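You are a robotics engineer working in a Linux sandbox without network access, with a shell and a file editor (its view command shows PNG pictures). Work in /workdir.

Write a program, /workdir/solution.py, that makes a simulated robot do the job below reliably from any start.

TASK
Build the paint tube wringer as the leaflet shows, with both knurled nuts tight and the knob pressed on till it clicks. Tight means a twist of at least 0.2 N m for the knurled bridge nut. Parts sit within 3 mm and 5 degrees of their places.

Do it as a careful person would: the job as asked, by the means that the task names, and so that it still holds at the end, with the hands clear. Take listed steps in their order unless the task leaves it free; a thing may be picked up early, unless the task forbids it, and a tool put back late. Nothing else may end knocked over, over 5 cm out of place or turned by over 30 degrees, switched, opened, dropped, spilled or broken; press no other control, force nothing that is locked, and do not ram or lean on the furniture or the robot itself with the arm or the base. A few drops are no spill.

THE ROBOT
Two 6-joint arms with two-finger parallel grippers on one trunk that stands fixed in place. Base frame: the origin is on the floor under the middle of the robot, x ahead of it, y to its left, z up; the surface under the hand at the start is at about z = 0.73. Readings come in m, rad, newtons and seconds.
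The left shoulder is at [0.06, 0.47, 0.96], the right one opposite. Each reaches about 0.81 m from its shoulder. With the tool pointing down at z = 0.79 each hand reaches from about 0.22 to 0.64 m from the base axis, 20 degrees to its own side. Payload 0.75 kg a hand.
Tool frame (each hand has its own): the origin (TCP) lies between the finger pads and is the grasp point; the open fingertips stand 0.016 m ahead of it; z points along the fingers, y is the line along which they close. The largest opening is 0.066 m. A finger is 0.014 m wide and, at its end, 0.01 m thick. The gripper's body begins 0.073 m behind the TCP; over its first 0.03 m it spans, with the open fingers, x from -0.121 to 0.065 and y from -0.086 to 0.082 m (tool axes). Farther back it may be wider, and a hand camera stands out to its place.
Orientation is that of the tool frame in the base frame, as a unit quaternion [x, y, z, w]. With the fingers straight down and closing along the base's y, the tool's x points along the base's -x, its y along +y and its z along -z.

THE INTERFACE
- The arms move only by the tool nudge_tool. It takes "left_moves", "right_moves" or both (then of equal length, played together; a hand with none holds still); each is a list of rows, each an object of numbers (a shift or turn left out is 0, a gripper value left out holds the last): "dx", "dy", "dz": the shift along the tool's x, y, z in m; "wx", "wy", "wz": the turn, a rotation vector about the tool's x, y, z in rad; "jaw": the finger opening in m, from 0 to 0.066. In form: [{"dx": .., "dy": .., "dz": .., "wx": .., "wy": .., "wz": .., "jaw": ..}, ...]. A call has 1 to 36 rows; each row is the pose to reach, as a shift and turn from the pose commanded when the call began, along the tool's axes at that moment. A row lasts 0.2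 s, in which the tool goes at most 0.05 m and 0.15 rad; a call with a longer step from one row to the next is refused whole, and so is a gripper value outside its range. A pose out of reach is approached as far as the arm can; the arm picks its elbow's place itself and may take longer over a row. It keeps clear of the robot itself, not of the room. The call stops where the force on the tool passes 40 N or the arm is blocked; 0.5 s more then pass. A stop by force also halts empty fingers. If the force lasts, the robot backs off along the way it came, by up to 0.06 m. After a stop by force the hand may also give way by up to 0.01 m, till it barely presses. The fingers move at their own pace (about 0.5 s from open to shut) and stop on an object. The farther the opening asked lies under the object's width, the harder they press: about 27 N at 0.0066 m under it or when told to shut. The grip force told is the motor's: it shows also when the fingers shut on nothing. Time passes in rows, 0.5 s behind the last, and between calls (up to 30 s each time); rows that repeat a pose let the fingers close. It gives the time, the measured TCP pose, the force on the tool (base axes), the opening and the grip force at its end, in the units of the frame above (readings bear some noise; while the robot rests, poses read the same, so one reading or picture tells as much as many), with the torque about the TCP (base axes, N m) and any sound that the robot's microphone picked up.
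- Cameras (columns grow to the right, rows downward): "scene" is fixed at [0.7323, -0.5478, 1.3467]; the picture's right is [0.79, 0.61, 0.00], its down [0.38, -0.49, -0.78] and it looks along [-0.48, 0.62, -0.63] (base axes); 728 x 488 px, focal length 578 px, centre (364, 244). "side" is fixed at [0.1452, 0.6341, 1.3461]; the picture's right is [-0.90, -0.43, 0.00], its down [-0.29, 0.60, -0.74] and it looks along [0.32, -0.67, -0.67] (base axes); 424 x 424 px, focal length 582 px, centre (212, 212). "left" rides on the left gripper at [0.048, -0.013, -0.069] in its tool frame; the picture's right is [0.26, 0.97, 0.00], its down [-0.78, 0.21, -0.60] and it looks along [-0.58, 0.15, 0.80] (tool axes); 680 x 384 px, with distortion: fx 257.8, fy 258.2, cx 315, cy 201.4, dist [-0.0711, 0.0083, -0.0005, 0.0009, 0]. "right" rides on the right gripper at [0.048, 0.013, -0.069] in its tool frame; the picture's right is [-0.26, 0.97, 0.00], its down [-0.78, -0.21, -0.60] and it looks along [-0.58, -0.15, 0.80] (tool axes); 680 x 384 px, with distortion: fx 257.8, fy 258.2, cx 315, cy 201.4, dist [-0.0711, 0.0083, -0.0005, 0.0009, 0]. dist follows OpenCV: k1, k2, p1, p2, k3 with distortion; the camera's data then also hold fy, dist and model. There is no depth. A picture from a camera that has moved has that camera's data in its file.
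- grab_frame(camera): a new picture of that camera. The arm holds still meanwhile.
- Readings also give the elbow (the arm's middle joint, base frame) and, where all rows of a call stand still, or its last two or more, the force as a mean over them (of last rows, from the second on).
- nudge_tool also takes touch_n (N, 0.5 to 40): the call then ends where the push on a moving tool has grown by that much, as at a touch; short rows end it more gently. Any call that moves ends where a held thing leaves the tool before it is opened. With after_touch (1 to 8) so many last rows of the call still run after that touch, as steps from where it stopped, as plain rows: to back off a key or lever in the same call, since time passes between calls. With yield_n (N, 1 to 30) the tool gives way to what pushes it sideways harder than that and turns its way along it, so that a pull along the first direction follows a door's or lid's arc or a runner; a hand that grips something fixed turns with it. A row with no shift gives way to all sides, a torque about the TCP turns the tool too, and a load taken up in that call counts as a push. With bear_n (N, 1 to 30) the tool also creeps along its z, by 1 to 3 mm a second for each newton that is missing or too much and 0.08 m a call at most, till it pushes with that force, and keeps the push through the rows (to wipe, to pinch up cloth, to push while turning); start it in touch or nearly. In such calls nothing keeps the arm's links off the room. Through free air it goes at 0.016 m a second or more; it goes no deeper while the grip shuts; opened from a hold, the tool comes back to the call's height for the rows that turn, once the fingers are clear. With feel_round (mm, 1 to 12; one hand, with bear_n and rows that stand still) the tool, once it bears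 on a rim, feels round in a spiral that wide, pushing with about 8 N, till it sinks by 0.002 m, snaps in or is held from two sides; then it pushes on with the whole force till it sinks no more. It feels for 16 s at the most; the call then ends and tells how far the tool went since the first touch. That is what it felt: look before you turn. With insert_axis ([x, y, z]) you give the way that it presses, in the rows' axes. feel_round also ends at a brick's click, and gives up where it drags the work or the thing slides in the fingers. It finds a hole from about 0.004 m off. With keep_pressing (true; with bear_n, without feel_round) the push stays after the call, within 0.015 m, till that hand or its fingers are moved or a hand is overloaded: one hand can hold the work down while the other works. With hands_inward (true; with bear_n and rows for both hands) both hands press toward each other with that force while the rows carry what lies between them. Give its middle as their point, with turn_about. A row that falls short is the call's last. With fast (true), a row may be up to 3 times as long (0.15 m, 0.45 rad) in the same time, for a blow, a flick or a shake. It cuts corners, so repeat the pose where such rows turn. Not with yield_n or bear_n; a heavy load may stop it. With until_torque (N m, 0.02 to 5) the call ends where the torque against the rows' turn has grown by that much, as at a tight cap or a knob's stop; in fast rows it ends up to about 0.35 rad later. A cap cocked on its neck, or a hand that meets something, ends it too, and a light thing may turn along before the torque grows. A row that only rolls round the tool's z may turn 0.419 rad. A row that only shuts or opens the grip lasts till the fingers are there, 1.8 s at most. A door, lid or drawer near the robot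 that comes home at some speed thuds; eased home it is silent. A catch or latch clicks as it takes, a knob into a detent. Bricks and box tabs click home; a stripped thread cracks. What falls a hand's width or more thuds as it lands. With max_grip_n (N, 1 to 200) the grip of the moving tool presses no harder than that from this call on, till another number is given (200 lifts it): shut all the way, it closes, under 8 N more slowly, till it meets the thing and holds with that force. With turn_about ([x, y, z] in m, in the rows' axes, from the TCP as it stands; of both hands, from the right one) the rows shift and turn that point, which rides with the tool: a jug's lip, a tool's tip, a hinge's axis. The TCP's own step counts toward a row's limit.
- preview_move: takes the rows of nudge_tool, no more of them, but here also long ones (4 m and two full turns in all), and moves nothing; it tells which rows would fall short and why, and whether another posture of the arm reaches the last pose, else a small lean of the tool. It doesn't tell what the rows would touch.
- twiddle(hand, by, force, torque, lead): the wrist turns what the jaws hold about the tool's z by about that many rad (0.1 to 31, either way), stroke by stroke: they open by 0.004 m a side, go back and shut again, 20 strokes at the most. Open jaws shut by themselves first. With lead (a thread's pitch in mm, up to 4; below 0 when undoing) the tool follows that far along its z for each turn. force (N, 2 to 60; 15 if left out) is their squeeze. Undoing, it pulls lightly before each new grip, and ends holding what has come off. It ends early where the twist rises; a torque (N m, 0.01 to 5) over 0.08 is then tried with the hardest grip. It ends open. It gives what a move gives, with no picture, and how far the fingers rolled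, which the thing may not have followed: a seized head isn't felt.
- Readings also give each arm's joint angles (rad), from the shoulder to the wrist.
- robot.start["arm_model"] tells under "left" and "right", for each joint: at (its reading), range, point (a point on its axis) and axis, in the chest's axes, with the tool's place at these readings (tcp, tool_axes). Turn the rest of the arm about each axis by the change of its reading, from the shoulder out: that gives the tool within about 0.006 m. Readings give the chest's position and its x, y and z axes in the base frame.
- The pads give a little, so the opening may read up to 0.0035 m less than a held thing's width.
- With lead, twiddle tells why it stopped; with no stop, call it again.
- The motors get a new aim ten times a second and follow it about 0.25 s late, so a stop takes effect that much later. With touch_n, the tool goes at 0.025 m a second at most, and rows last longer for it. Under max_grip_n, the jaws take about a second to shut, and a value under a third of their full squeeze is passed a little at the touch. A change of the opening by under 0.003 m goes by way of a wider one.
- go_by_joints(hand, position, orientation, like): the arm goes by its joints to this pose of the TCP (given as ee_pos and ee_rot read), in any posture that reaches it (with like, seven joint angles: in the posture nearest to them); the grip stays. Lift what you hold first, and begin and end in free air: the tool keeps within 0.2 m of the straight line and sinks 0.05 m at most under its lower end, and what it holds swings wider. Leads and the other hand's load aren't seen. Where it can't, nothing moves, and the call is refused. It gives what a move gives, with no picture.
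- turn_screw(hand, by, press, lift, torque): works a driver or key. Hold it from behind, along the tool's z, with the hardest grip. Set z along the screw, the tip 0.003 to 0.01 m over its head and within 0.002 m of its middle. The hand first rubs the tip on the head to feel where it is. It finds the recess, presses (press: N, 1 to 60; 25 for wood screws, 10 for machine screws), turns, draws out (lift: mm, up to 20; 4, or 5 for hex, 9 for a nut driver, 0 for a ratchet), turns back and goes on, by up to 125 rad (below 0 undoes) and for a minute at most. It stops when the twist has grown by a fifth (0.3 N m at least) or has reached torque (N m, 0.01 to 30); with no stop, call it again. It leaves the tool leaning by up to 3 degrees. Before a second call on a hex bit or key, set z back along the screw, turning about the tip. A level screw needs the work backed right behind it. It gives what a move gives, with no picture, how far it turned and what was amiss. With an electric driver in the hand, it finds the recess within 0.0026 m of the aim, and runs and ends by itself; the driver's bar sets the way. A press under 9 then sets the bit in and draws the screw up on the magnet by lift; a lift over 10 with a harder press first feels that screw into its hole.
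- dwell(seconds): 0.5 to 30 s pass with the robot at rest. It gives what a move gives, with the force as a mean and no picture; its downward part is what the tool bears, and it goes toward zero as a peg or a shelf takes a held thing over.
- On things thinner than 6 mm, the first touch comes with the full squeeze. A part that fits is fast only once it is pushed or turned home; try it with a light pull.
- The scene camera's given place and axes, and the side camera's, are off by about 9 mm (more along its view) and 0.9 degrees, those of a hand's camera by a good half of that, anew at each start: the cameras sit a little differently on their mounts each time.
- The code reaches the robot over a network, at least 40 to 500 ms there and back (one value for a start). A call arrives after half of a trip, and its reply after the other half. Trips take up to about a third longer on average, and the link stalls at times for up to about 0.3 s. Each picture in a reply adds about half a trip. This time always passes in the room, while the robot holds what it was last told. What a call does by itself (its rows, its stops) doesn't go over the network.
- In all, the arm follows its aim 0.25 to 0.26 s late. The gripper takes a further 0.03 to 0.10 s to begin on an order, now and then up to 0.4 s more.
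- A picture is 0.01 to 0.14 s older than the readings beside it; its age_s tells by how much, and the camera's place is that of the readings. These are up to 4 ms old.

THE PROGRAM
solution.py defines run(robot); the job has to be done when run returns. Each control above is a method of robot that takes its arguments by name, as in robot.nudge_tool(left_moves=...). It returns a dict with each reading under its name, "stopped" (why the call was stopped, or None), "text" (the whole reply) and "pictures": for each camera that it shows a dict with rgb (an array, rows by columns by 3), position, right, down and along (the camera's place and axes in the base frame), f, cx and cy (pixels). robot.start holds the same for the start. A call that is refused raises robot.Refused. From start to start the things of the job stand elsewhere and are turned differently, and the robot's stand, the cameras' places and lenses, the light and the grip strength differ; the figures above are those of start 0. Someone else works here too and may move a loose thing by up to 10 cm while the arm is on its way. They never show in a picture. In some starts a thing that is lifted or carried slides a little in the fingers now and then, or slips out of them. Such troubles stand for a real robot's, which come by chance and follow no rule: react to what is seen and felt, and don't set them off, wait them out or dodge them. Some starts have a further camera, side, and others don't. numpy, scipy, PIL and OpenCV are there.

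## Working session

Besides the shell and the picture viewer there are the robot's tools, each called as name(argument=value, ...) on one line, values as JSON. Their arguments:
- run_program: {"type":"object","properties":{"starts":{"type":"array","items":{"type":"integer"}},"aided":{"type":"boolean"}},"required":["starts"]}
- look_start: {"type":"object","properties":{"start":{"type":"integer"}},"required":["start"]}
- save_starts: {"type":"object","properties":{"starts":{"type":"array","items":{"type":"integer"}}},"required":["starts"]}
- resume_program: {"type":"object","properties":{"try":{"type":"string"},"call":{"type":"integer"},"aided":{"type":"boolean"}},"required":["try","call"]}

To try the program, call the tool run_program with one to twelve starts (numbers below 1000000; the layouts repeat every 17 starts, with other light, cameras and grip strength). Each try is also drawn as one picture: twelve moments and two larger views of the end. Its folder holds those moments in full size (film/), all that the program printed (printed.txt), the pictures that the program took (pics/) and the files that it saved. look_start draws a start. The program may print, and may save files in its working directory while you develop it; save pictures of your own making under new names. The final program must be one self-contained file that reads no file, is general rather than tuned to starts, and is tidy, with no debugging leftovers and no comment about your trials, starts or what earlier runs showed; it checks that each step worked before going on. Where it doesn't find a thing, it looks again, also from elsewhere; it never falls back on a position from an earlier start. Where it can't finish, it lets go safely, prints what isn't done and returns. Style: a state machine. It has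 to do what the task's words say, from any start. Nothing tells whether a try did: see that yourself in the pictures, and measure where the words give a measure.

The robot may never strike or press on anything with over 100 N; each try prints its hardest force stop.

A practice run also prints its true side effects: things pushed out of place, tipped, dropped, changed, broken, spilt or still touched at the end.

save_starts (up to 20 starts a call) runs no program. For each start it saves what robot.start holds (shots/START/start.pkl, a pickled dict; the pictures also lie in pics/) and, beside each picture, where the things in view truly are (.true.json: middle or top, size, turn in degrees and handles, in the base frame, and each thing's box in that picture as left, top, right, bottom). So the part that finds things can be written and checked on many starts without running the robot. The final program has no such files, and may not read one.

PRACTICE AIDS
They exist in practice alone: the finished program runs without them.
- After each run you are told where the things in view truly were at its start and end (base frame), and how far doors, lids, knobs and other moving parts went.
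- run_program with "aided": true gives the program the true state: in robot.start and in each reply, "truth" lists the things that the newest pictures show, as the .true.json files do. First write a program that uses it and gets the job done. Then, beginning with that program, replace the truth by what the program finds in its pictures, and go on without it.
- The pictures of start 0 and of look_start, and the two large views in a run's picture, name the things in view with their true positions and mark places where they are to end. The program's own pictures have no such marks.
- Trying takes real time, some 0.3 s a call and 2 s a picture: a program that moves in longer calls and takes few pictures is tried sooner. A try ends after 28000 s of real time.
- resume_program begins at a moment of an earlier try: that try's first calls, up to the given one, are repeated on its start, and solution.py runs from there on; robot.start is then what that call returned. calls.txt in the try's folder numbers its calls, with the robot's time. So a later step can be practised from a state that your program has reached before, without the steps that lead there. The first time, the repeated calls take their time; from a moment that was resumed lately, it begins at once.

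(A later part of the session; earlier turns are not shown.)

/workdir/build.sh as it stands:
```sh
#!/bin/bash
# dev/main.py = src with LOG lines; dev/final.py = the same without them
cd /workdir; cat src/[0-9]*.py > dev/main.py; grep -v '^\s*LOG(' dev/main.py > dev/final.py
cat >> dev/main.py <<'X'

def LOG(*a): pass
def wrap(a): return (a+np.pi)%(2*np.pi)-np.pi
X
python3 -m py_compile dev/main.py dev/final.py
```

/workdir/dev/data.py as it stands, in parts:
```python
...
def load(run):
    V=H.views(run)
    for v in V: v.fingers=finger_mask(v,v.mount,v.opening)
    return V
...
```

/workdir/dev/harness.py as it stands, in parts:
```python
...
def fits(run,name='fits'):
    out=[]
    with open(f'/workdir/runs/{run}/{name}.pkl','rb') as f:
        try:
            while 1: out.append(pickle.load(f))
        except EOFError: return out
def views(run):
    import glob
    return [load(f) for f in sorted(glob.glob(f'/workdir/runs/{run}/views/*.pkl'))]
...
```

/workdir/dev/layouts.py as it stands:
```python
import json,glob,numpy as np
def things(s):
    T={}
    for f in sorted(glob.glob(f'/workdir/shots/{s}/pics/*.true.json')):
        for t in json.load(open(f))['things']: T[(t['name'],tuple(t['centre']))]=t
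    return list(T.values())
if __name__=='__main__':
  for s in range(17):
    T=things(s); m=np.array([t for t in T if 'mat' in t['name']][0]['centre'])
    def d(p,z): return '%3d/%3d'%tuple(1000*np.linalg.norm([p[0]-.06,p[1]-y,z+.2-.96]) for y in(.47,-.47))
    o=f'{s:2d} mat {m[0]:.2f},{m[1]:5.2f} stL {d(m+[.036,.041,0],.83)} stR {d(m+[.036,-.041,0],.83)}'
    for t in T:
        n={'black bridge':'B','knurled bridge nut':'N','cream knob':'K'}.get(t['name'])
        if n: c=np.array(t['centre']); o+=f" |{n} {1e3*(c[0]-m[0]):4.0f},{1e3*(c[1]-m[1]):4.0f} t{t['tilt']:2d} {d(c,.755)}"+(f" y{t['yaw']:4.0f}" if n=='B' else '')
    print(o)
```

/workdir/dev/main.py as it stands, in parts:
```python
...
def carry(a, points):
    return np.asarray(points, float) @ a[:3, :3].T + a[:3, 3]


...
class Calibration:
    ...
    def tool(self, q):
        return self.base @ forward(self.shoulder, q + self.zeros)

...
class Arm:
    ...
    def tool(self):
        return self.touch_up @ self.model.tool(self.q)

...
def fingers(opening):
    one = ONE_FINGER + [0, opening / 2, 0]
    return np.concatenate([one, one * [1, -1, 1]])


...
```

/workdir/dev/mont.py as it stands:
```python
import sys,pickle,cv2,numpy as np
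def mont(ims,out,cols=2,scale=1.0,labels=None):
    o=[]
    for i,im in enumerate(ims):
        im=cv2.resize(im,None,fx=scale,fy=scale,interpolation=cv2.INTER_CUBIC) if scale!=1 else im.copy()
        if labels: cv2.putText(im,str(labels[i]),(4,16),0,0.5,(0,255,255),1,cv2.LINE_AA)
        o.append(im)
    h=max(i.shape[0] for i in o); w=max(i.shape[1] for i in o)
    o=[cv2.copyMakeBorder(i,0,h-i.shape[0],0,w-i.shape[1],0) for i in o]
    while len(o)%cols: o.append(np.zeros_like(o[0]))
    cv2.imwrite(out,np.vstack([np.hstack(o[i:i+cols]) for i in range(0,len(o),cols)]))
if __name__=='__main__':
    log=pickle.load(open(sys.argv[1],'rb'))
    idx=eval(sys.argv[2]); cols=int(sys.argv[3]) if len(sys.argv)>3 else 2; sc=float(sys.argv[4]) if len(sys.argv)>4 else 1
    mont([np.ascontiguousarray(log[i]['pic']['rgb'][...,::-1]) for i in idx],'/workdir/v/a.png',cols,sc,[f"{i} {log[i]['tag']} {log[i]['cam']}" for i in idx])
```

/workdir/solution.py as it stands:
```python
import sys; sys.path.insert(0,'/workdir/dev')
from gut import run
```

run_program(starts=[181,170,185,175], aided=true)

```text
start 181: the program ran to its end; ended at 648 s after 250 calls; force stops 0; side effects: none; picture: runs/055_start181/film.png
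truly, at the start (base frame, m): steel drive roller middle [0.43, 0.143, 0.753], turned 0.0 degrees; brass roller middle [0.53, 0.155, 0.753], turned 0.0 degrees; black bridge middle [0.509, -0.171, 0.746], turned 122.0 degrees; knurled bridge nut middle [0.599, -0.097, 0.745], turned 52.0 degrees; knurled bridge nut middle [0.347, -0.053, 0.745], turned 133.0 degrees; cream knob middle [0.597, -0.182, 0.749], turned -157.0 degrees; wringer frame middle [0.493, -0.02, 0.784], turned -90.0 degrees; wringer work mat middle [0.49, -0.02, 0.743], turned -90.0 degrees
truly, at the end (base frame, m): steel drive roller middle [0.43, 0.143, 0.753], turned 0.0 degrees; brass roller middle [0.53, 0.155, 0.753], turned 0.0 degrees; black bridge middle [0.509, -0.171, 0.746], turned 122.0 degrees; knurled bridge nut middle [0.384, -0.096, 0.745], turned -120.0 degrees; knurled bridge nut middle [0.347, -0.053, 0.745], turned 133.0 degrees; cream knob middle [0.597, -0.182, 0.749], turned -157.0 degrees; wringer frame middle [0.492, -0.02, 0.784], turned -90.0 degrees; wringer work mat middle [0.49, -0.02, 0.743], turned -90.0 degrees; wringer leaflet middle [0.801, -0.039, 0.863], turned -85.0 degrees
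staged at (0.196, -0.13)
found <194.9,-131.3,-8.0 y-0 t0>
fetched right 143
staged at (0.19, 0.12)
found <189.4,114.9,-8.0 y-0 t0>
fetched right 241

start 170: the program ran to its end; ended at 568 s after 241 calls; force stops 0; side effects: none; picture: runs/055_start170/film.png
truly, at the start (base frame, m): steel drive roller middle [0.33, 0.193, 0.753], turned 0.0 degrees; brass roller middle [0.43, 0.205, 0.753], turned 0.0 degrees; black bridge middle [0.416, -0.229, 0.742], turned 139.0 degrees; knurled bridge nut middle [0.492, 0.107, 0.745], turned -39.0 degrees; knurled bridge nut middle [0.276, -0.217, 0.745], turned -24.0 degrees; cream knob middle [0.283, 0.055, 0.749], turned -49.0 degrees; wringer frame middle [0.392, 0.03, 0.784], turned -90.0 degrees; wringer work mat middle [0.39, 0.03, 0.743], turned -90.0 degrees; wringer leaflet middle [0.701, -0.055, 0.863], turned -95.0 degrees
truly, at the end (base frame, m): steel drive roller middle [0.33, 0.193, 0.753], turned 0.0 degrees; brass roller middle [0.43, 0.205, 0.753], turned 0.0 degrees; black bridge middle [0.416, -0.229, 0.742], turned 139.0 degrees; knurled bridge nut middle [0.286, -0.044, 0.745], turned 50.0 degrees; knurled bridge nut middle [0.276, -0.217, 0.745], turned -24.0 degrees; cream knob middle [0.283, 0.055, 0.749], turned -49.0 degrees; wringer frame middle [0.392, 0.03, 0.784], turned -90.0 degrees; wringer work mat middle [0.39, 0.03, 0.743], turned -90.0 degrees; wringer leaflet middle [0.701, -0.055, 0.863], turned -95.0 degrees
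staged at (0.196, -0.1)
found <194.6,-99.4,-8.0 y-0 t0>
fetched right 151
staged at (0.19, 0.12)
found <189.7,118.9,-8.0 y-0 t0>
fetched left 232

start 185: the program ran to its end; ended at 597 s after 231 calls; force stops 0; side effects: none; picture: runs/055_start185/film.png
truly, at the start (base frame, m): steel drive roller middle [0.379, 0.143, 0.753], turned 0.0 degrees; brass roller middle [0.479, 0.155, 0.753], turned 0.0 degrees; black bridge middle [0.496, -0.248, 0.747], turned 14.0 degrees; knurled bridge nut middle [0.54, -0.098, 0.745], turned 62.0 degrees; knurled bridge nut middle [0.438, -0.129, 0.745], turned -52.0 degrees; cream knob middle [0.305, -0.291, 0.744], turned -115.0 degrees; wringer frame middle [0.443, -0.02, 0.784], turned -90.0 degrees; wringer work mat middle [0.44, -0.02, 0.743], turned -90.0 degrees
truly, at the end (base frame, m): steel drive roller middle [0.379, 0.143, 0.753], turned 0.0 degrees; brass roller middle [0.479, 0.155, 0.753], turned 0.0 degrees; black bridge middle [0.433, -0.223, 0.745], turned 2.0 degrees; knurled bridge nut middle [0.334, -0.097, 0.745], turned 108.0 degrees; knurled bridge nut middle [0.438, -0.129, 0.745], turned -52.0 degrees; cream knob middle [0.305, -0.291, 0.744], turned -115.0 degrees; wringer frame middle [0.443, -0.02, 0.784], turned -90.0 degrees; wringer work mat middle [0.44, -0.02, 0.743], turned -90.0 degrees; wringer leaflet middle [0.748, -0.029, 0.863], turned -86.0 degrees
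staged at (0.196, -0.1)
found <194.4,-99.1,-8.0 y-0 t0>
fetched right 144
staged at (0.19, 0.12)
found <188.6,116.2,-8.0 y-0 t0>
fetched left 222

start 175: the program ran to its end; ended at 618 s after 233 calls; force stops 0; side effects: none; picture: runs/055_start175/film.png
truly, at the start (base frame, m): steel drive roller middle [0.28, 0.293, 0.753], turned 0.0 degrees; brass roller middle [0.38, 0.305, 0.753], turned 0.0 degrees; black bridge middle [0.373, -0.01, 0.747], turned -79.0 degrees; knurled bridge nut middle [0.476, -0.028, 0.745], turned 47.0 degrees; knurled bridge nut middle [0.278, -0.016, 0.745], turned -6.0 degrees; cream knob middle [0.298, -0.143, 0.744], turned -23.0 degrees; wringer frame middle [0.343, 0.13, 0.784], turned -90.0 degrees; wringer work mat middle [0.34, 0.13, 0.743], turned -90.0 degrees; wringer leaflet middle [0.652, 0.098, 0.863], turned -96.0 degrees
truly, at the end (base frame, m): steel drive roller middle [0.28, 0.293, 0.753], turned 0.0 degrees; brass roller middle [0.38, 0.305, 0.753], turned 0.0 degrees; black bridge middle [0.373, -0.01, 0.747], turned -79.0 degrees; knurled bridge nut middle [0.239, 0.017, 0.745], turned -80.0 degrees; knurled bridge nut middle [0.278, -0.016, 0.745], turned -6.0 degrees; cream knob middle [0.298, -0.143, 0.744], turned -23.0 degrees; wringer frame middle [0.342, 0.13, 0.784], turned -90.0 degrees; wringer work mat middle [0.34, 0.13, 0.743], turned -90.0 degrees; wringer leaflet middle [0.652, 0.098, 0.863], turned -96.0 degrees
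staged at (0.196, -0.1)
found <195.2,-101.6,-8.0 y-0 t0>
fetched left 143
staged at (0.19, 0.12)
found <188.8,121.1,-8.0 y-0 t0>
fetched left 224
```

```bash
cd /workdir; grep -v "candidates\|unlocated\|settle" runs/055_start185/log.txt | grep "bridge\|TROUBLE\|!!\|at grip\|laid" | cut -c1-150 | head -30
```

```text
76 found bridge <55.6,-228.0,8.6 y104 t4> 0.703
83 at grip left nut [-0.8 0.3 -1.1|-0.0 0.1 -0.0]
134 found bridge <55.7,-228.1,8.3 y104 t4> 0.689
141 at grip right nut [-0.1 -0.7 -0.2|0.0 0.1 -0.0]
150 laid [0.3 2.0 0.9|0.1 -0.1 0.3]
161 at grip right nut [0.5 -0.1 0.2|-0.1 -0.1 -0.4]
211 found bridge <-7.4,-203.0,6.6 y92 t16> 0.608
219 at grip right nut [0.5 -0.3 -1.1|0.1 -0.1 -0.2]
228 laid [0.7 -3.6 3.6|-0.5 -0.6 0.1]
```

```bash
cd /workdir/dev; python3 - <<'X'
from data import *
for v in H.views('055_start185'):
    if 125<=v.call<=185:
        t=[x for x in v.truth if 'black' in x['name']]
        print(v.call,v.side,H.fmt(v.tool),t and t[0].get('middle',t[0].get('centre')))
X
sed -n '134,170p' ../runs/055_start185/replies.txt | sed -E 's/^([0-9]+) ([a-z_]+) .*(contact_force: [^|]*).*/\1 \2 \3/' | cut -c1-70 | paste - - 
```

```text
126 left <-42.7,124.9,164.2 y134 t0> [0.496, -0.248, 0.747]
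128 left <-125.6,94.3,163.5 y172 t0> [0.496, -0.248, 0.747]
130 left <-19.6,156.6,165.6 y-128 t0> [0.496, -0.248, 0.747]
132 left <73.2,225.9,165.9 y-116 t1> [0.496, -0.248, 0.747]
134 left <27.3,159.2,164.5 y-68 t1> [0.496, -0.248, 0.747]
138 right <165.8,-107.0,46.6 y-165 t29> [0.433, -0.223, 0.745]
144 right <187.5,-103.2,26.3 y-165 t30> [0.433, -0.223, 0.745]
147 right <-103.0,-82.2,44.9 y-90 t30> [0.433, -0.223, 0.745]
158 left <-104.1,-39.9,53.3 y91 t35> [0.433, -0.223, 0.745]
164 left <-106.0,-63.7,33.6 y91 t34> [0.433, -0.223, 0.745]
167 left <182.6,121.6,36.6 y165 t35> [0.433, -0.223, 0.745]
180 left <94.8,74.8,168.6 y-13 t21> [0.433, -0.223, 0.745]
182 left <47.0,204.5,166.9 y-8 t0> [0.433, -0.223, 0.745]
184 left <-121.2,223.5,167.6 y136 t1> [0.433, -0.223, 0.745]
134 grab_frame {'camera': 'left'} taken	135 nudge_tool contact_force: [2.2, -0.8, 1.0] 
136 nudge_tool contact_force: [0.2, -0.7, -0.6] 	137 nudge_tool contact_force: [-3.9, -2.9, 1.7] 
138 grab_frame {'camera': 'right'} taken	139 nudge_tool contact_force: [-1.2, -0.5, 0.9] 
140 nudge_tool contact_force: [-4.9, -3.8, 1.5] 	141 nudge_tool contact_force: [-5.4, -4.6, 2.5] 
142 nudge_tool contact_force: [-1.6, -0.6, 0.1] 	143 nudge_tool contact_force: [4.6, 3.4, -2.3] 
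144 grab_frame {'camera': 'right'} taken	145 nudge_tool contact_force: [3.2, 1.7, -2.1] 
146 nudge_tool contact_force: [0.7, -0.5, 0.7] 	147 grab_frame {'camera': 'right'} taken
148 nudge_tool contact_force: [0.6, 1.0, 0.5] 	149 nudge_tool contact_force: [-1.6, -1.6, 2.1] 
150 nudge_tool contact_force: [-1.8, -1.3, 1.7] 	151 nudge_tool contact_force: [0.3, 0.7, -1.5] 
152 nudge_tool contact_force: [-0.3, -0.3, -1.3] 	153 nudge_tool contact_force: [1.4, 2.0, -2.2] 
154 nudge_tool contact_force: [0.2, -0.2, -1.1] 	155 nudge_tool contact_force: [0.1, 0.6, -1.3] 
156 nudge_tool contact_force: [0.3, 0.7, 0.7] 	157 nudge_tool contact_force: [-2.1, 3.2, 0.6] 
158 grab_frame {'camera': 'left'} taken	159 nudge_tool contact_force: [-1.6, 4.0, 2.0] 
160 nudge_tool contact_force: [-2.3, 4.0, 1.2] 	161 nudge_tool contact_force: [-2.7, 3.6, 2.1] 
162 nudge_tool contact_force: [-0.3, 1.6, 0.6] 	163 nudge_tool contact_force: [1.9, -2.9, -2.0] 
164 grab_frame {'camera': 'left'} taken	165 nudge_tool contact_force: [-5.0, 3.3, 0.2] 
166 nudge_tool contact_force: [-3.6, 3.7, 1.0] 	167 grab_frame {'camera': 'left'} taken
168 nudge_tool contact_force: [-1.3, 0.8, 0.3] 	169 nudge_tool contact_force: [-3.7, 3.4, 2.4] 
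170 nudge_tool contact_force: [-2.9, 1.6, 2.7] 	
```

```bash
cd /workdir/dev; python3 - <<'X'
from data import *
job=H.load('/workdir/runs/055_start185/state_134.pkl'); b=job.bench; br=carry(b.parts[2].place,BRIDGE.points)
from scipy.spatial import cKDTree; tr=cKDTree(br)
for m in H.fits('055_start185','moves'):
    if 134<m['n']<=138:
        a=b.left if m['side']=='left' else b.right
        print(m['n'],m['side'],[round(tr.query(carry(a.model.tool(q),np.r_[PALM,fingers(.04)]))[0].min()*1e3) for q in m['cmd']])
X
grep -n "measure\|found" ../runs/053_start185/log.txt | cut -c1-110 | grep -v "nut \[" | head -20
```

```text
135 left [376, 385, 399, 411, 420, 431, 442, 453, 465, 478, 491, 504, 513, 522, 532, 542, 553, 564, 576, 588, 601, 614, 627, 640, 651, 663, 674, 682, 685, 686, 686, 686]
137 right [298, 280, 254, 230, 206, 185, 166, 149, 134, 119, 106, 93, 79, 69, 71, 78, 81, 79, 79, 77, 77, 77]
2:76 found frame <-0.1,0.3,-0.0 y0 t0> 0.604
4:76 found steel roller <-60.3,174.8,14.5 y0 t90> 0.641
6:76 found brass roller <39.7,175.1,14.1 y0 t89> 0.644
8:76 found bridge <55.6,-228.0,8.6 y104 t4> 0.703
11:76 found left nut <-2.1,-108.9,-0.0 y0 t0> 0.766
12:76 found right nut <100.0,-77.8,-0.0 y-0 t0> 0.764
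25:76 found knob <-135.2,-263.3,-2.7 y2 t39> 0.472
28:80 measure steel roller [0.1 -0.0 -0.1|0.2 0.0 0.3] 0.664
96:131 measure brass roller [0.4 -0.1 -0.0|-0.1 -0.1 0.3] 0.719
145:173 measure bridge [0.2 -0.2 -0.3|-0.0 -0.0 -0.2] 0.714
190:216 found left nut <123.5,-159.4,-0.0 y-0 t0> 0.801
```

```bash
cd /workdir; ./build.sh; cp dev/final.py solution.py; python3 -c "import solution"; diff dev/good_051.py solution.py
```

```text
1174c1174,1175
<     """The height of everything around the mat, as a map, and the tool's poses in which a pick has failed."""
---
>     """The height of everything around the mat, as a map, and the tool's poses in which a pick has failed.
>     The leaflet is taken to lean close behind the mat, or behind the parts that lie farther out than that."""
1177c1178
<     LEAFLET_FOOT, LEAFLET_SLOPE, LEAFLET_TOP = 0.18, 2.1, 0.27
---
>     LEAFLET_FOOT, LEAFLET_GAP, LEAFLET_SLOPE, LEAFLET_TOP = 0.18, 0.025, 2.1, 0.27
1180c1181
<     def __init__(self, solids, mishaps=()):
---
>     def __init__(self, solids, mishaps=(), farthest=0.0):
1184c1185,1186
<         leaflet = np.minimum((self.cells[..., 0] - self.LEAFLET_FOOT) * self.LEAFLET_SLOPE, self.LEAFLET_TOP)
---
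>         foot = max(self.LEAFLET_FOOT, farthest + self.LEAFLET_GAP)
>         leaflet = np.minimum((self.cells[..., 0] - foot) * self.LEAFLET_SLOPE, self.LEAFLET_TOP)
1350c1352
<     if cost > RELAY_COST + min(put.total for put in puts.values()) + 1:
---
>     if cost > RELAY_COST + min((put.total for put in puts.values()), default=0.0) + 1:
1416c1418,1420
<         return Terrain(self.solids(*without) + [(UNKNOWN, np.eye(4))] * any(part.lost for part in self.things), self.mishaps)
---
>         unknown = [(UNKNOWN, np.eye(4))] * any(part.lost for part in self.things)
>         farthest = max((carry(part.place, part.kind.centre)[0] for part in self.things if not part.lost), default=0.0)
>         return Terrain(self.solids(*without) + unknown, self.mishaps, farthest)
1677a1682,1692
>     def make_room(self, part, puts):
>         """Shifts the loose part that keeps the hands from this one."""
>         for other in self.parts:
>             if not (other is part or other.fitted) and plan(self.arms, part.kind, part.place, puts, self.terrain(part, other))[0]:
>                 pick, _ = plan(self.arms, other.kind, other.place, {}, self.terrain(other))
>                 if pick is not None:
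>                     if self.pick(other, pick):
>                         self.lay_down(other, {})
>                     return
>         raise Trouble(f"no hand can take the {part.name}")
> 
1685,1686c1700,1701
<                 raise Trouble(f"no hand can take the {part.name}")
<             if self.pick(part, pick):
---
>                 self.make_room(part, puts)
>             elif self.pick(part, pick):
1695a1711
> BITE, BEARING, LIFTED = 0.5 * MM, 4 * MM, 3 * MM
1811c1827
<                 nut.arm, nut.width, nut.held = put.arm, put.grip.width, inverse(put.arm.tool) @ self.at(nut.seat)
---
>                 self.count_as_held(nut, put)
1977,1979c1993,1996
<         """Turns the held nut clockwise about its stud, near its seat step by step. Fingers that slip ride up on the knurl,
<         which ends the stroke unless it is to go through. Gives the angle done, whether they slipped, and the most twist felt."""
<         arm, axis = put.arm, self.at(nut.seat)
---
>         """Turns the held nut clockwise about its stud: bearing down till the thread bites, near the seat step by step.
>         Fingers that slip ride up on the knurl, which ends the stroke unless it is to go through.
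>         Gives the angle done, whether they slipped, and the most twist felt."""
>         arm, axis, loose = put.arm, self.at(nut.seat), height > THREAD_START - BITE
1983c2000
<         tools = [axis @ pose(rot_z(-angle), -EZ * min(LEAD * angle, max(height, 0))) @ start for angle in angles]
---
>         tools = [axis @ pose(rot_z(-angle), -EZ * (BEARING * loose + min(LEAD * angle, max(height, 0)))) @ start for angle in angles]
1990a2008,2010
>             if loose and (arm.tool - tools[0])[2, 3] > BEARING + LIFTED:
>                 self.count_as_held(nut, put)
>                 raise Trouble(f"the {nut.name} came up off its stud")
1991a2012,2015
> 
>     @staticmethod
>     def count_as_held(nut, put):
>         nut.arm, nut.width, nut.held = put.arm, put.grip.width, inverse(put.grip.tool)
```

run_program(starts=[182,183,184,186,188,189,194,195,196,197,198,202], aided=false)

```text
start 182: the program ran to its end; ended at 1222 s after 715 calls; force stops 0; side effects: none; picture: runs/056_start182/film.png
truly, at the start (base frame, m): steel drive roller middle [0.38, 0.243, 0.753], turned 0.0 degrees; brass roller middle [0.48, 0.255, 0.753], turned 0.0 degrees; black bridge middle [0.579, 0.029, 0.745], turned 89.0 degrees; knurled bridge nut middle [0.556, 0.238, 0.745], turned 107.0 degrees; knurled bridge nut middle [0.339, -0.135, 0.745], turned 161.0 degrees; cream knob middle [0.384, -0.251, 0.741], turned -108.0 degrees; wringer frame middle [0.443, 0.08, 0.784], turned -90.0 degrees; wringer work mat middle [0.44, 0.08, 0.743], turned -90.0 degrees; wringer leaflet middle [0.76, 0.154, 0.863], turned -86.0 degrees
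truly, at the end (base frame, m): steel drive roller middle [0.459, 0.069, 0.776], turned -1.0 degrees; brass roller middle [0.458, 0.081, 0.797], turned -1.0 degrees; black bridge middle [0.465, 0.079, 0.812], turned -91.0 degrees; knurled bridge nut middle [0.476, 0.12, 0.828], turned -116.0 degrees; knurled bridge nut middle [0.475, 0.04, 0.828], turned -152.0 degrees; cream knob middle [0.458, 0.016, 0.776], turned -1.0 degrees
The left nut is tight, at a twist of 0.40 N m.
The right nut is tight, at a twist of 0.30 N m.
The wringer is built.

start 183: the program ran to its end; ended at 1395 s after 638 calls; force stops 0; side effects: none; picture: runs/056_start183/film.png
truly, at the start (base frame, m): steel drive roller middle [0.329, 0.243, 0.753], turned 0.0 degrees; brass roller middle [0.429, 0.255, 0.753], turned 0.0 degrees; black bridge middle [0.486, -0.179, 0.743], turned 178.0 degrees; knurled bridge nut middle [0.375, -0.178, 0.745], turned -135.0 degrees; knurled bridge nut middle [0.53, 0.004, 0.745], turned 105.0 degrees; cream knob middle [0.323, -0.112, 0.749], turned -116.0 degrees; wringer frame middle [0.392, 0.08, 0.784], turned -90.0 degrees; wringer work mat middle [0.39, 0.08, 0.743], turned -90.0 degrees; wringer leaflet middle [0.709, 0.126, 0.863], turned -80.0 degrees
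truly, at the end (base frame, m): steel drive roller middle [0.411, 0.068, 0.776], turned -1.0 degrees; brass roller middle [0.411, 0.079, 0.797], turned -1.0 degrees; black bridge middle [0.418, 0.08, 0.812], turned -91.0 degrees; knurled bridge nut middle [0.428, 0.039, 0.828], turned -4.0 degrees; knurled bridge nut middle [0.428, 0.119, 0.828], turned -114.0 degrees; cream knob middle [0.41, 0.014, 0.776], turned 179.0 degrees; wringer frame middle [0.394, 0.079, 0.784], turned -91.0 degrees
The left nut is tight, at a twist of 0.30 N m.
The right nut is tight, at a twist of 0.41 N m.
The wringer is built.

start 184: the program ran to its end; ended at 1644 s after 765 calls; force stops 0; side effects: none; picture: runs/056_start184/film.png
truly, at the start (base frame, m): steel drive roller middle [0.38, 0.193, 0.753], turned 0.0 degrees; brass roller middle [0.48, 0.205, 0.753], turned 0.0 degrees; black bridge middle [0.392, -0.234, 0.742], turned -126.0 degrees; knurled bridge nut middle [0.542, 0.128, 0.745], turned 9.0 degrees; knurled bridge nut middle [0.56, 0.065, 0.745], turned -9.0 degrees; cream knob middle [0.298, -0.117, 0.749], turned -80.0 degrees; wringer frame middle [0.443, 0.03, 0.784], turned -90.0 degrees; wringer work mat middle [0.44, 0.03, 0.743], turned -90.0 degrees
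truly, at the end (base frame, m): steel drive roller middle [0.459, 0.021, 0.776], turned 0.0 degrees; brass roller middle [0.459, 0.033, 0.797], turned 0.0 degrees; black bridge middle [0.467, 0.033, 0.812], turned -91.0 degrees; knurled bridge nut middle [0.477, 0.072, 0.828], turned 91.0 degrees; knurled bridge nut middle [0.476, -0.008, 0.828], turned 51.0 degrees; cream knob middle [0.459, -0.032, 0.776], turned 0.0 degrees
The left nut is tight, at a twist of 0.34 N m.
The right nut is tight, at a twist of 0.37 N m.
The wringer is built.

start 186: the program ran to its end; ended at 974 s after 466 calls; force stops 0; side effects: none; picture: runs/056_start186/film.png
truly, at the start (base frame, m): steel drive roller middle [0.379, 0.293, 0.753], turned 0.0 degrees; brass roller middle [0.479, 0.305, 0.753], turned 0.0 degrees; black bridge middle [0.476, -0.146, 0.742], turned -86.0 degrees; knurled bridge nut middle [0.564, 0.186, 0.745], turned 178.0 degrees; knurled bridge nut middle [0.331, 0.088, 0.745], turned 36.0 degrees; cream knob middle [0.314, 0.251, 0.749], turned 142.0 degrees; wringer frame middle [0.442, 0.13, 0.784], turned -90.0 degrees; wringer work mat middle [0.44, 0.13, 0.743], turned -90.0 degrees
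truly, at the end (base frame, m): steel drive roller middle [0.379, 0.293, 0.753], turned 0.0 degrees; brass roller middle [0.479, 0.305, 0.753], turned 0.0 degrees; black bridge middle [0.476, -0.146, 0.742], turned -86.0 degrees; knurled bridge nut middle [0.564, 0.186, 0.745], turned 178.0 degrees; knurled bridge nut middle [0.331, 0.088, 0.745], turned 36.0 degrees; cream knob middle [0.314, 0.251, 0.749], turned 142.0 degrees
Trouble: the right camera cannot make out the mat's grid
Trouble: the right camera cannot make out the mat's grid
Trouble: the right camera cannot make out the mat's grid
Trouble: the right camera cannot make out the mat's grid
Trouble: the right camera cannot make out the mat's grid
Trouble: the right camera cannot make out the mat's grid
Trouble: the right camera cannot make out the mat's grid
Trouble: the right camera cannot make out the mat's grid
Trouble: the right camera cannot make out the mat's grid
Trouble: the right camera cannot make out the mat's grid
Trouble: the right camera cannot make out the mat's grid
Trouble: the right camera cannot make out the mat's grid
Not done: steel roller, brass roller, bridge, left nut, right nut, knob

start 188: the program ran to its end; ended at 1414 s after 777 calls; force stops 0; side effects: none; picture: runs/056_start188/film.png
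truly, at the start (base frame, m): steel drive roller middle [0.38, 0.193, 0.753], turned 0.0 degrees; brass roller middle [0.48, 0.205, 0.753], turned 0.0 degrees; black bridge middle [0.439, -0.191, 0.745], turned 120.0 degrees; knurled bridge nut middle [0.325, -0.029, 0.745], turned 34.0 degrees; knurled bridge nut middle [0.561, -0.05, 0.745], turned -42.0 degrees; cream knob middle [0.543, 0.115, 0.749], turned 130.0 degrees; wringer frame middle [0.443, 0.03, 0.784], turned -90.0 degrees; wringer work mat middle [0.44, 0.03, 0.743], turned -90.0 degrees
truly, at the end (base frame, m): steel drive roller middle [0.46, 0.018, 0.776], turned -1.0 degrees; brass roller middle [0.46, 0.03, 0.797], turned -1.0 degrees; black bridge middle [0.467, 0.029, 0.812], turned -91.0 degrees; knurled bridge nut middle [0.478, 0.068, 0.828], turned 79.0 degrees; knurled bridge nut middle [0.476, -0.012, 0.828], turned -67.0 degrees; cream knob middle [0.458, -0.036, 0.776], turned -1.0 degrees
The left nut is tight, at a twist of 0.34 N m.
The right nut is tight, at a twist of 0.33 N m.
The wringer is built.

start 189: the program ran to its end; ended at 1387 s after 841 calls; force stops 0; side effects: none; picture: runs/056_start189/film.png
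truly, at the start (base frame, m): steel drive roller middle [0.429, 0.243, 0.753], turned 0.0 degrees; brass roller middle [0.529, 0.255, 0.753], turned 0.0 degrees; black bridge middle [0.395, -0.185, 0.738], turned -7.0 degrees; knurled bridge nut middle [0.596, 0.234, 0.745], turned -30.0 degrees; knurled bridge nut middle [0.346, -0.103, 0.745], turned 100.0 degrees; cream knob middle [0.637, -0.026, 0.749], turned 9.0 degrees; wringer frame middle [0.492, 0.08, 0.784], turned -90.0 degrees; wringer work mat middle [0.49, 0.08, 0.743], turned -90.0 degrees
truly, at the end (base frame, m): steel drive roller middle [0.513, 0.068, 0.776], turned -1.0 degrees; brass roller middle [0.513, 0.08, 0.797], turned -1.0 degrees; black bridge middle [0.52, 0.078, 0.812], turned -91.0 degrees; knurled bridge nut middle [0.531, 0.119, 0.828], turned -11.0 degrees; knurled bridge nut middle [0.53, 0.039, 0.828], turned 80.0 degrees; cream knob middle [0.513, 0.014, 0.776], turned 179.0 degrees
The left nut is tight, at a twist of 0.35 N m.
The right nut is tight, at a twist of 0.34 N m.
The wringer is built.

start 194: the program ran to its end; ended at 1504 s after 746 calls; force stops 0; side effects: none; picture: runs/056_start194/film.png
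truly, at the start (base frame, m): steel drive roller middle [0.38, 0.093, 0.753], turned 0.0 degrees; brass roller middle [0.48, 0.105, 0.753], turned 0.0 degrees; black bridge middle [0.461, -0.232, 0.747], turned -80.0 degrees; knurled bridge nut middle [0.475, -0.337, 0.741], turned -36.0 degrees; knurled bridge nut middle [0.587, -0.089, 0.745], turned -122.0 degrees; cream knob middle [0.31, -0.27, 0.749], turned 89.0 degrees; wringer frame middle [0.443, -0.07, 0.784], turned -90.0 degrees; wringer work mat middle [0.44, -0.07, 0.743], turned -90.0 degrees
truly, at the end (base frame, m): steel drive roller middle [0.459, -0.081, 0.776], turned -1.0 degrees; brass roller middle [0.46, -0.069, 0.797], turned -1.0 degrees; black bridge middle [0.467, -0.07, 0.812], turned -91.0 degrees; knurled bridge nut middle [0.476, -0.11, 0.828], turned -162.0 degrees; knurled bridge nut middle [0.477, -0.03, 0.828], turned -71.0 degrees; cream knob middle [0.458, -0.135, 0.776], turned 179.0 degrees
The left nut is tight, at a twist of 0.35 N m.
The right nut is tight, at a twist of 0.38 N m.
The wringer is built.

start 195: the program ran to its end; ended at 1937 s after 802 calls; force stops 0; side effects: none; picture: runs/056_start195/film.png
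truly, at the start (base frame, m): steel drive roller middle [0.28, 0.293, 0.753], turned 0.0 degrees; brass roller middle [0.38, 0.305, 0.753], turned 0.0 degrees; black bridge middle [0.434, -0.037, 0.748], turned -172.0 degrees; knurled bridge nut middle [0.447, 0.026, 0.745], turned -90.0 degrees; knurled bridge nut middle [0.339, 0.033, 0.745], turned -81.0 degrees; cream knob middle [0.412, -0.101, 0.749], turned -175.0 degrees; wringer frame middle [0.343, 0.13, 0.784], turned -90.0 degrees; wringer work mat middle [0.34, 0.13, 0.743], turned -90.0 degrees; wringer leaflet middle [0.658, 0.078, 0.863], turned -100.0 degrees
truly, at the end (base frame, m): steel drive roller middle [0.359, 0.118, 0.776], turned 0.0 degrees; brass roller middle [0.359, 0.13, 0.797], turned 0.0 degrees; black bridge middle [0.366, 0.129, 0.812], turned -90.0 degrees; knurled bridge nut middle [0.447, 0.026, 0.745], turned -90.0 degrees; knurled bridge nut middle [0.369, 0.167, 0.834], turned -30.0 degrees; cream knob middle [0.412, -0.101, 0.749], turned -175.0 degrees; wringer frame middle [0.342, 0.13, 0.784], turned -90.0 degrees; wringer work mat middle [0.34, 0.13, 0.743], turned -90.0 degrees
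Trouble: the left nut is not on its stud
Trouble: the fingers did not get round the left nut
Trouble: the left nut is not on its stud
Trouble: the left nut is not on its stud
Trouble: the left nut is not on its stud
Trouble: the left nut is not on its stud
Trouble: the left nut is not on its stud
Trouble: the left nut is not on its stud
Trouble: the left nut is not on its stud
Trouble: the left nut is not on its stud
Trouble: the left nut is not on its stud
Trouble: the left nut is not on its stud
Not done: left nut, right nut, knob

start 196: the program ran to its end; ended at 1339 s after 727 calls; force stops 0; side effects: none; picture: runs/056_start196/film.png
truly, at the start (base frame, m): steel drive roller middle [0.43, 0.343, 0.753], turned 0.0 degrees; brass roller middle [0.53, 0.355, 0.753], turned 0.0 degrees; black bridge middle [0.575, -0.037, 0.745], turned -164.0 degrees; knurled bridge nut middle [0.643, 0.254, 0.745], turned 104.0 degrees; knurled bridge nut middle [0.455, -0.068, 0.745], turned 31.0 degrees; cream knob middle [0.371, -0.073, 0.749], turned -129.0 degrees; wringer frame middle [0.493, 0.18, 0.784], turned -90.0 degrees; wringer work mat middle [0.49, 0.18, 0.743], turned -90.0 degrees; wringer leaflet middle [0.774, 0.18, 0.863], turned -90.0 degrees
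truly, at the end (base frame, m): steel drive roller middle [0.51, 0.169, 0.776], turned -1.0 degrees; brass roller middle [0.51, 0.181, 0.797], turned -1.0 degrees; black bridge middle [0.517, 0.179, 0.812], turned -92.0 degrees; knurled bridge nut middle [0.528, 0.219, 0.828], turned -154.0 degrees; knurled bridge nut middle [0.526, 0.139, 0.828], turned 89.0 degrees; cream knob middle [0.509, 0.115, 0.776], turned -1.0 degrees; wringer frame middle [0.492, 0.18, 0.784], turned -91.0 degrees; wringer work mat middle [0.49, 0.18, 0.743], turned -90.0 degrees
The left nut is tight, at a twist of 0.33 N m.
The right nut is tight, at a twist of 0.27 N m.
The wringer is built.

start 197: the program ran to its end; ended at 1158 s after 609 calls; force stops 0; side effects: none; picture: runs/056_start197/film.png
truly, at the start (base frame, m): steel drive roller middle [0.43, 0.343, 0.753], turned 0.0 degrees; brass roller middle [0.53, 0.355, 0.753], turned 0.0 degrees; black bridge middle [0.508, 0.063, 0.745], turned -180.0 degrees; knurled bridge nut middle [0.579, 0.142, 0.745], turned -96.0 degrees; knurled bridge nut middle [0.507, -0.114, 0.737], turned 44.0 degrees; cream knob middle [0.424, -0.121, 0.741], turned 114.0 degrees; wringer frame middle [0.493, 0.18, 0.784], turned -90.0 degrees; wringer work mat middle [0.49, 0.18, 0.743], turned -90.0 degrees; wringer leaflet middle [0.8, 0.257, 0.863], turned -86.0 degrees
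truly, at the end (base frame, m): steel drive roller middle [0.51, 0.169, 0.776], turned 0.0 degrees; brass roller middle [0.51, 0.181, 0.797], turned 0.0 degrees; black bridge middle [0.517, 0.179, 0.812], turned -90.0 degrees; knurled bridge nut middle [0.527, 0.22, 0.828], turned -170.0 degrees; knurled bridge nut middle [0.527, 0.14, 0.828], turned 144.0 degrees; cream knob middle [0.51, 0.115, 0.776], turned 0.0 degrees; wringer frame middle [0.492, 0.18, 0.784], turned -90.0 degrees; wringer work mat middle [0.49, 0.18, 0.743], turned -90.0 degrees
The left nut is tight, at a twist of 0.33 N m.
The right nut is tight, at a twist of 0.33 N m.
The wringer is built.

start 198: the program ran to its end; ended at 1405 s after 863 calls; force stops 0; side effects: none; picture: runs/056_start198/film.png
truly, at the start (base frame, m): steel drive roller middle [0.43, 0.143, 0.753], turned 0.0 degrees; brass roller middle [0.53, 0.155, 0.753], turned 0.0 degrees; black bridge middle [0.509, -0.171, 0.746], turned 122.0 degrees; knurled bridge nut middle [0.599, -0.097, 0.745], turned 52.0 degrees; knurled bridge nut middle [0.347, -0.053, 0.745], turned 133.0 degrees; cream knob middle [0.597, -0.182, 0.749], turned -157.0 degrees; wringer frame middle [0.493, -0.02, 0.784], turned -90.0 degrees; wringer work mat middle [0.49, -0.02, 0.743], turned -90.0 degrees
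truly, at the end (base frame, m): steel drive roller middle [0.513, -0.033, 0.776], turned -1.0 degrees; brass roller middle [0.513, -0.02, 0.797], turned -1.0 degrees; black bridge middle [0.52, -0.021, 0.812], turned -92.0 degrees; knurled bridge nut middle [0.529, -0.062, 0.828], turned 41.0 degrees; knurled bridge nut middle [0.531, 0.018, 0.828], turned -167.0 degrees; cream knob middle [0.512, -0.086, 0.776], turned 179.0 degrees
The left nut is tight, at a twist of 0.32 N m.
The right nut is tight, at a twist of 0.34 N m.
The wringer is built.

start 202: the program ran to its end; ended at 1314 s after 783 calls; force stops 0; side effects: none; picture: runs/056_start202/film.png
truly, at the start (base frame, m): steel drive roller middle [0.38, 0.143, 0.753], turned 0.0 degrees; brass roller middle [0.48, 0.155, 0.753], turned 0.0 degrees; black bridge middle [0.496, -0.248, 0.747], turned 14.0 degrees; knurled bridge nut middle [0.54, -0.098, 0.745], turned 62.0 degrees; knurled bridge nut middle [0.438, -0.129, 0.745], turned -52.0 degrees; cream knob middle [0.305, -0.291, 0.744], turned -115.0 degrees; wringer frame middle [0.443, -0.02, 0.784], turned -90.0 degrees; wringer work mat middle [0.44, -0.02, 0.743], turned -90.0 degrees
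truly, at the end (base frame, m): steel drive roller middle [0.465, -0.032, 0.776], turned 2.0 degrees; brass roller middle [0.464, -0.021, 0.797], turned 2.0 degrees; black bridge middle [0.471, -0.021, 0.812], turned -88.0 degrees; knurled bridge nut middle [0.48, 0.02, 0.828], turned 54.0 degrees; knurled bridge nut middle [0.482, -0.06, 0.828], turned -17.0 degrees; cream knob middle [0.467, -0.086, 0.776], turned -178.0 degrees
The left nut is tight, at a twist of 0.31 N m.
The right nut is tight, at a twist of 0.42 N m.
The wringer is built.
```

```bash
cd /workdir; ls; ls runs/056_start186 runs/056_start186/pics | head -50; cat runs/056_start186/printed.txt; cat runs/056_start195/printed.txt; wc -l src/*
```

```text
build.sh
dev
pics
runs
shots
solution.py
src
src_ctx10
src_ctx12
src_ctx8
src_ctx9
start0
v
runs/056_start186:
calls.txt
film
film.png
pics
printed.txt
solution.py

runs/056_start186/pics:
000_left.json
000_left.png
000_right.json
000_right.png
000_scene.json
000_scene.png
000_side.json
000_side.png
006_right.json
006_right.png
009_right.json
009_right.png
011_right.json
011_right.png
014_right.json
014_right.png
016_right.json
016_right.png
019_right.json
019_right.png
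021_right.json
021_right.png
024_right.json
024_right.png
026_right.json
026_right.png
029_right.json
029_right.png
032_right.json
032_right.png
034_right.json
034_right.png
037_right.json
037_right.png
039_right.json
039_right.png
042_right.json
042_right.png
044_right.json
044_right.png
047_right.json
Trouble: the right camera cannot make out the mat's grid
Trouble: the right camera cannot make out the mat's grid
Trouble: the right camera cannot make out the mat's grid
Trouble: the right camera cannot make out the mat's grid
Trouble: the right camera cannot make out the mat's grid
Trouble: the right camera cannot make out the mat's grid
Trouble: the right camera cannot make out the mat's grid
Trouble: the right camera cannot make out the mat's grid
Trouble: the right camera cannot make out the mat's grid
Trouble: the right camera cannot make out the mat's grid
Trouble: the right camera cannot make out the mat's grid
Trouble: the right camera cannot make out the mat's grid
Not done: steel roller, brass roller, bridge, left nut, right nut, knob
Trouble: the left nut is not on its stud
Trouble: the fingers did not get round the left nut
Trouble: the left nut is not on its stud
Trouble: the left nut is not on its stud
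Trouble: the left nut is not on its stud
Trouble: the left nut is not on its stud
Trouble: the left nut is not on its stud
Trouble: the left nut is not on its stud
Trouble: the left nut is not on its stud
Trouble: the left nut is not on its stud
Trouble: the left nut is not on its stud
Trouble: the left nut is not on its stud
Not done: left nut, right nut, knob
   107 src/10_geometry.py
   286 src/20_camera.py
   152 src/25_shapes.py
    46 src/27_parts.py
   288 src/30_arm.py
   150 src/35_kinds.py
   116 src/40_search.py
   217 src/50_planning.py
   357 src/60_bench.py
   364 src/70_job.py
  2083 total
```

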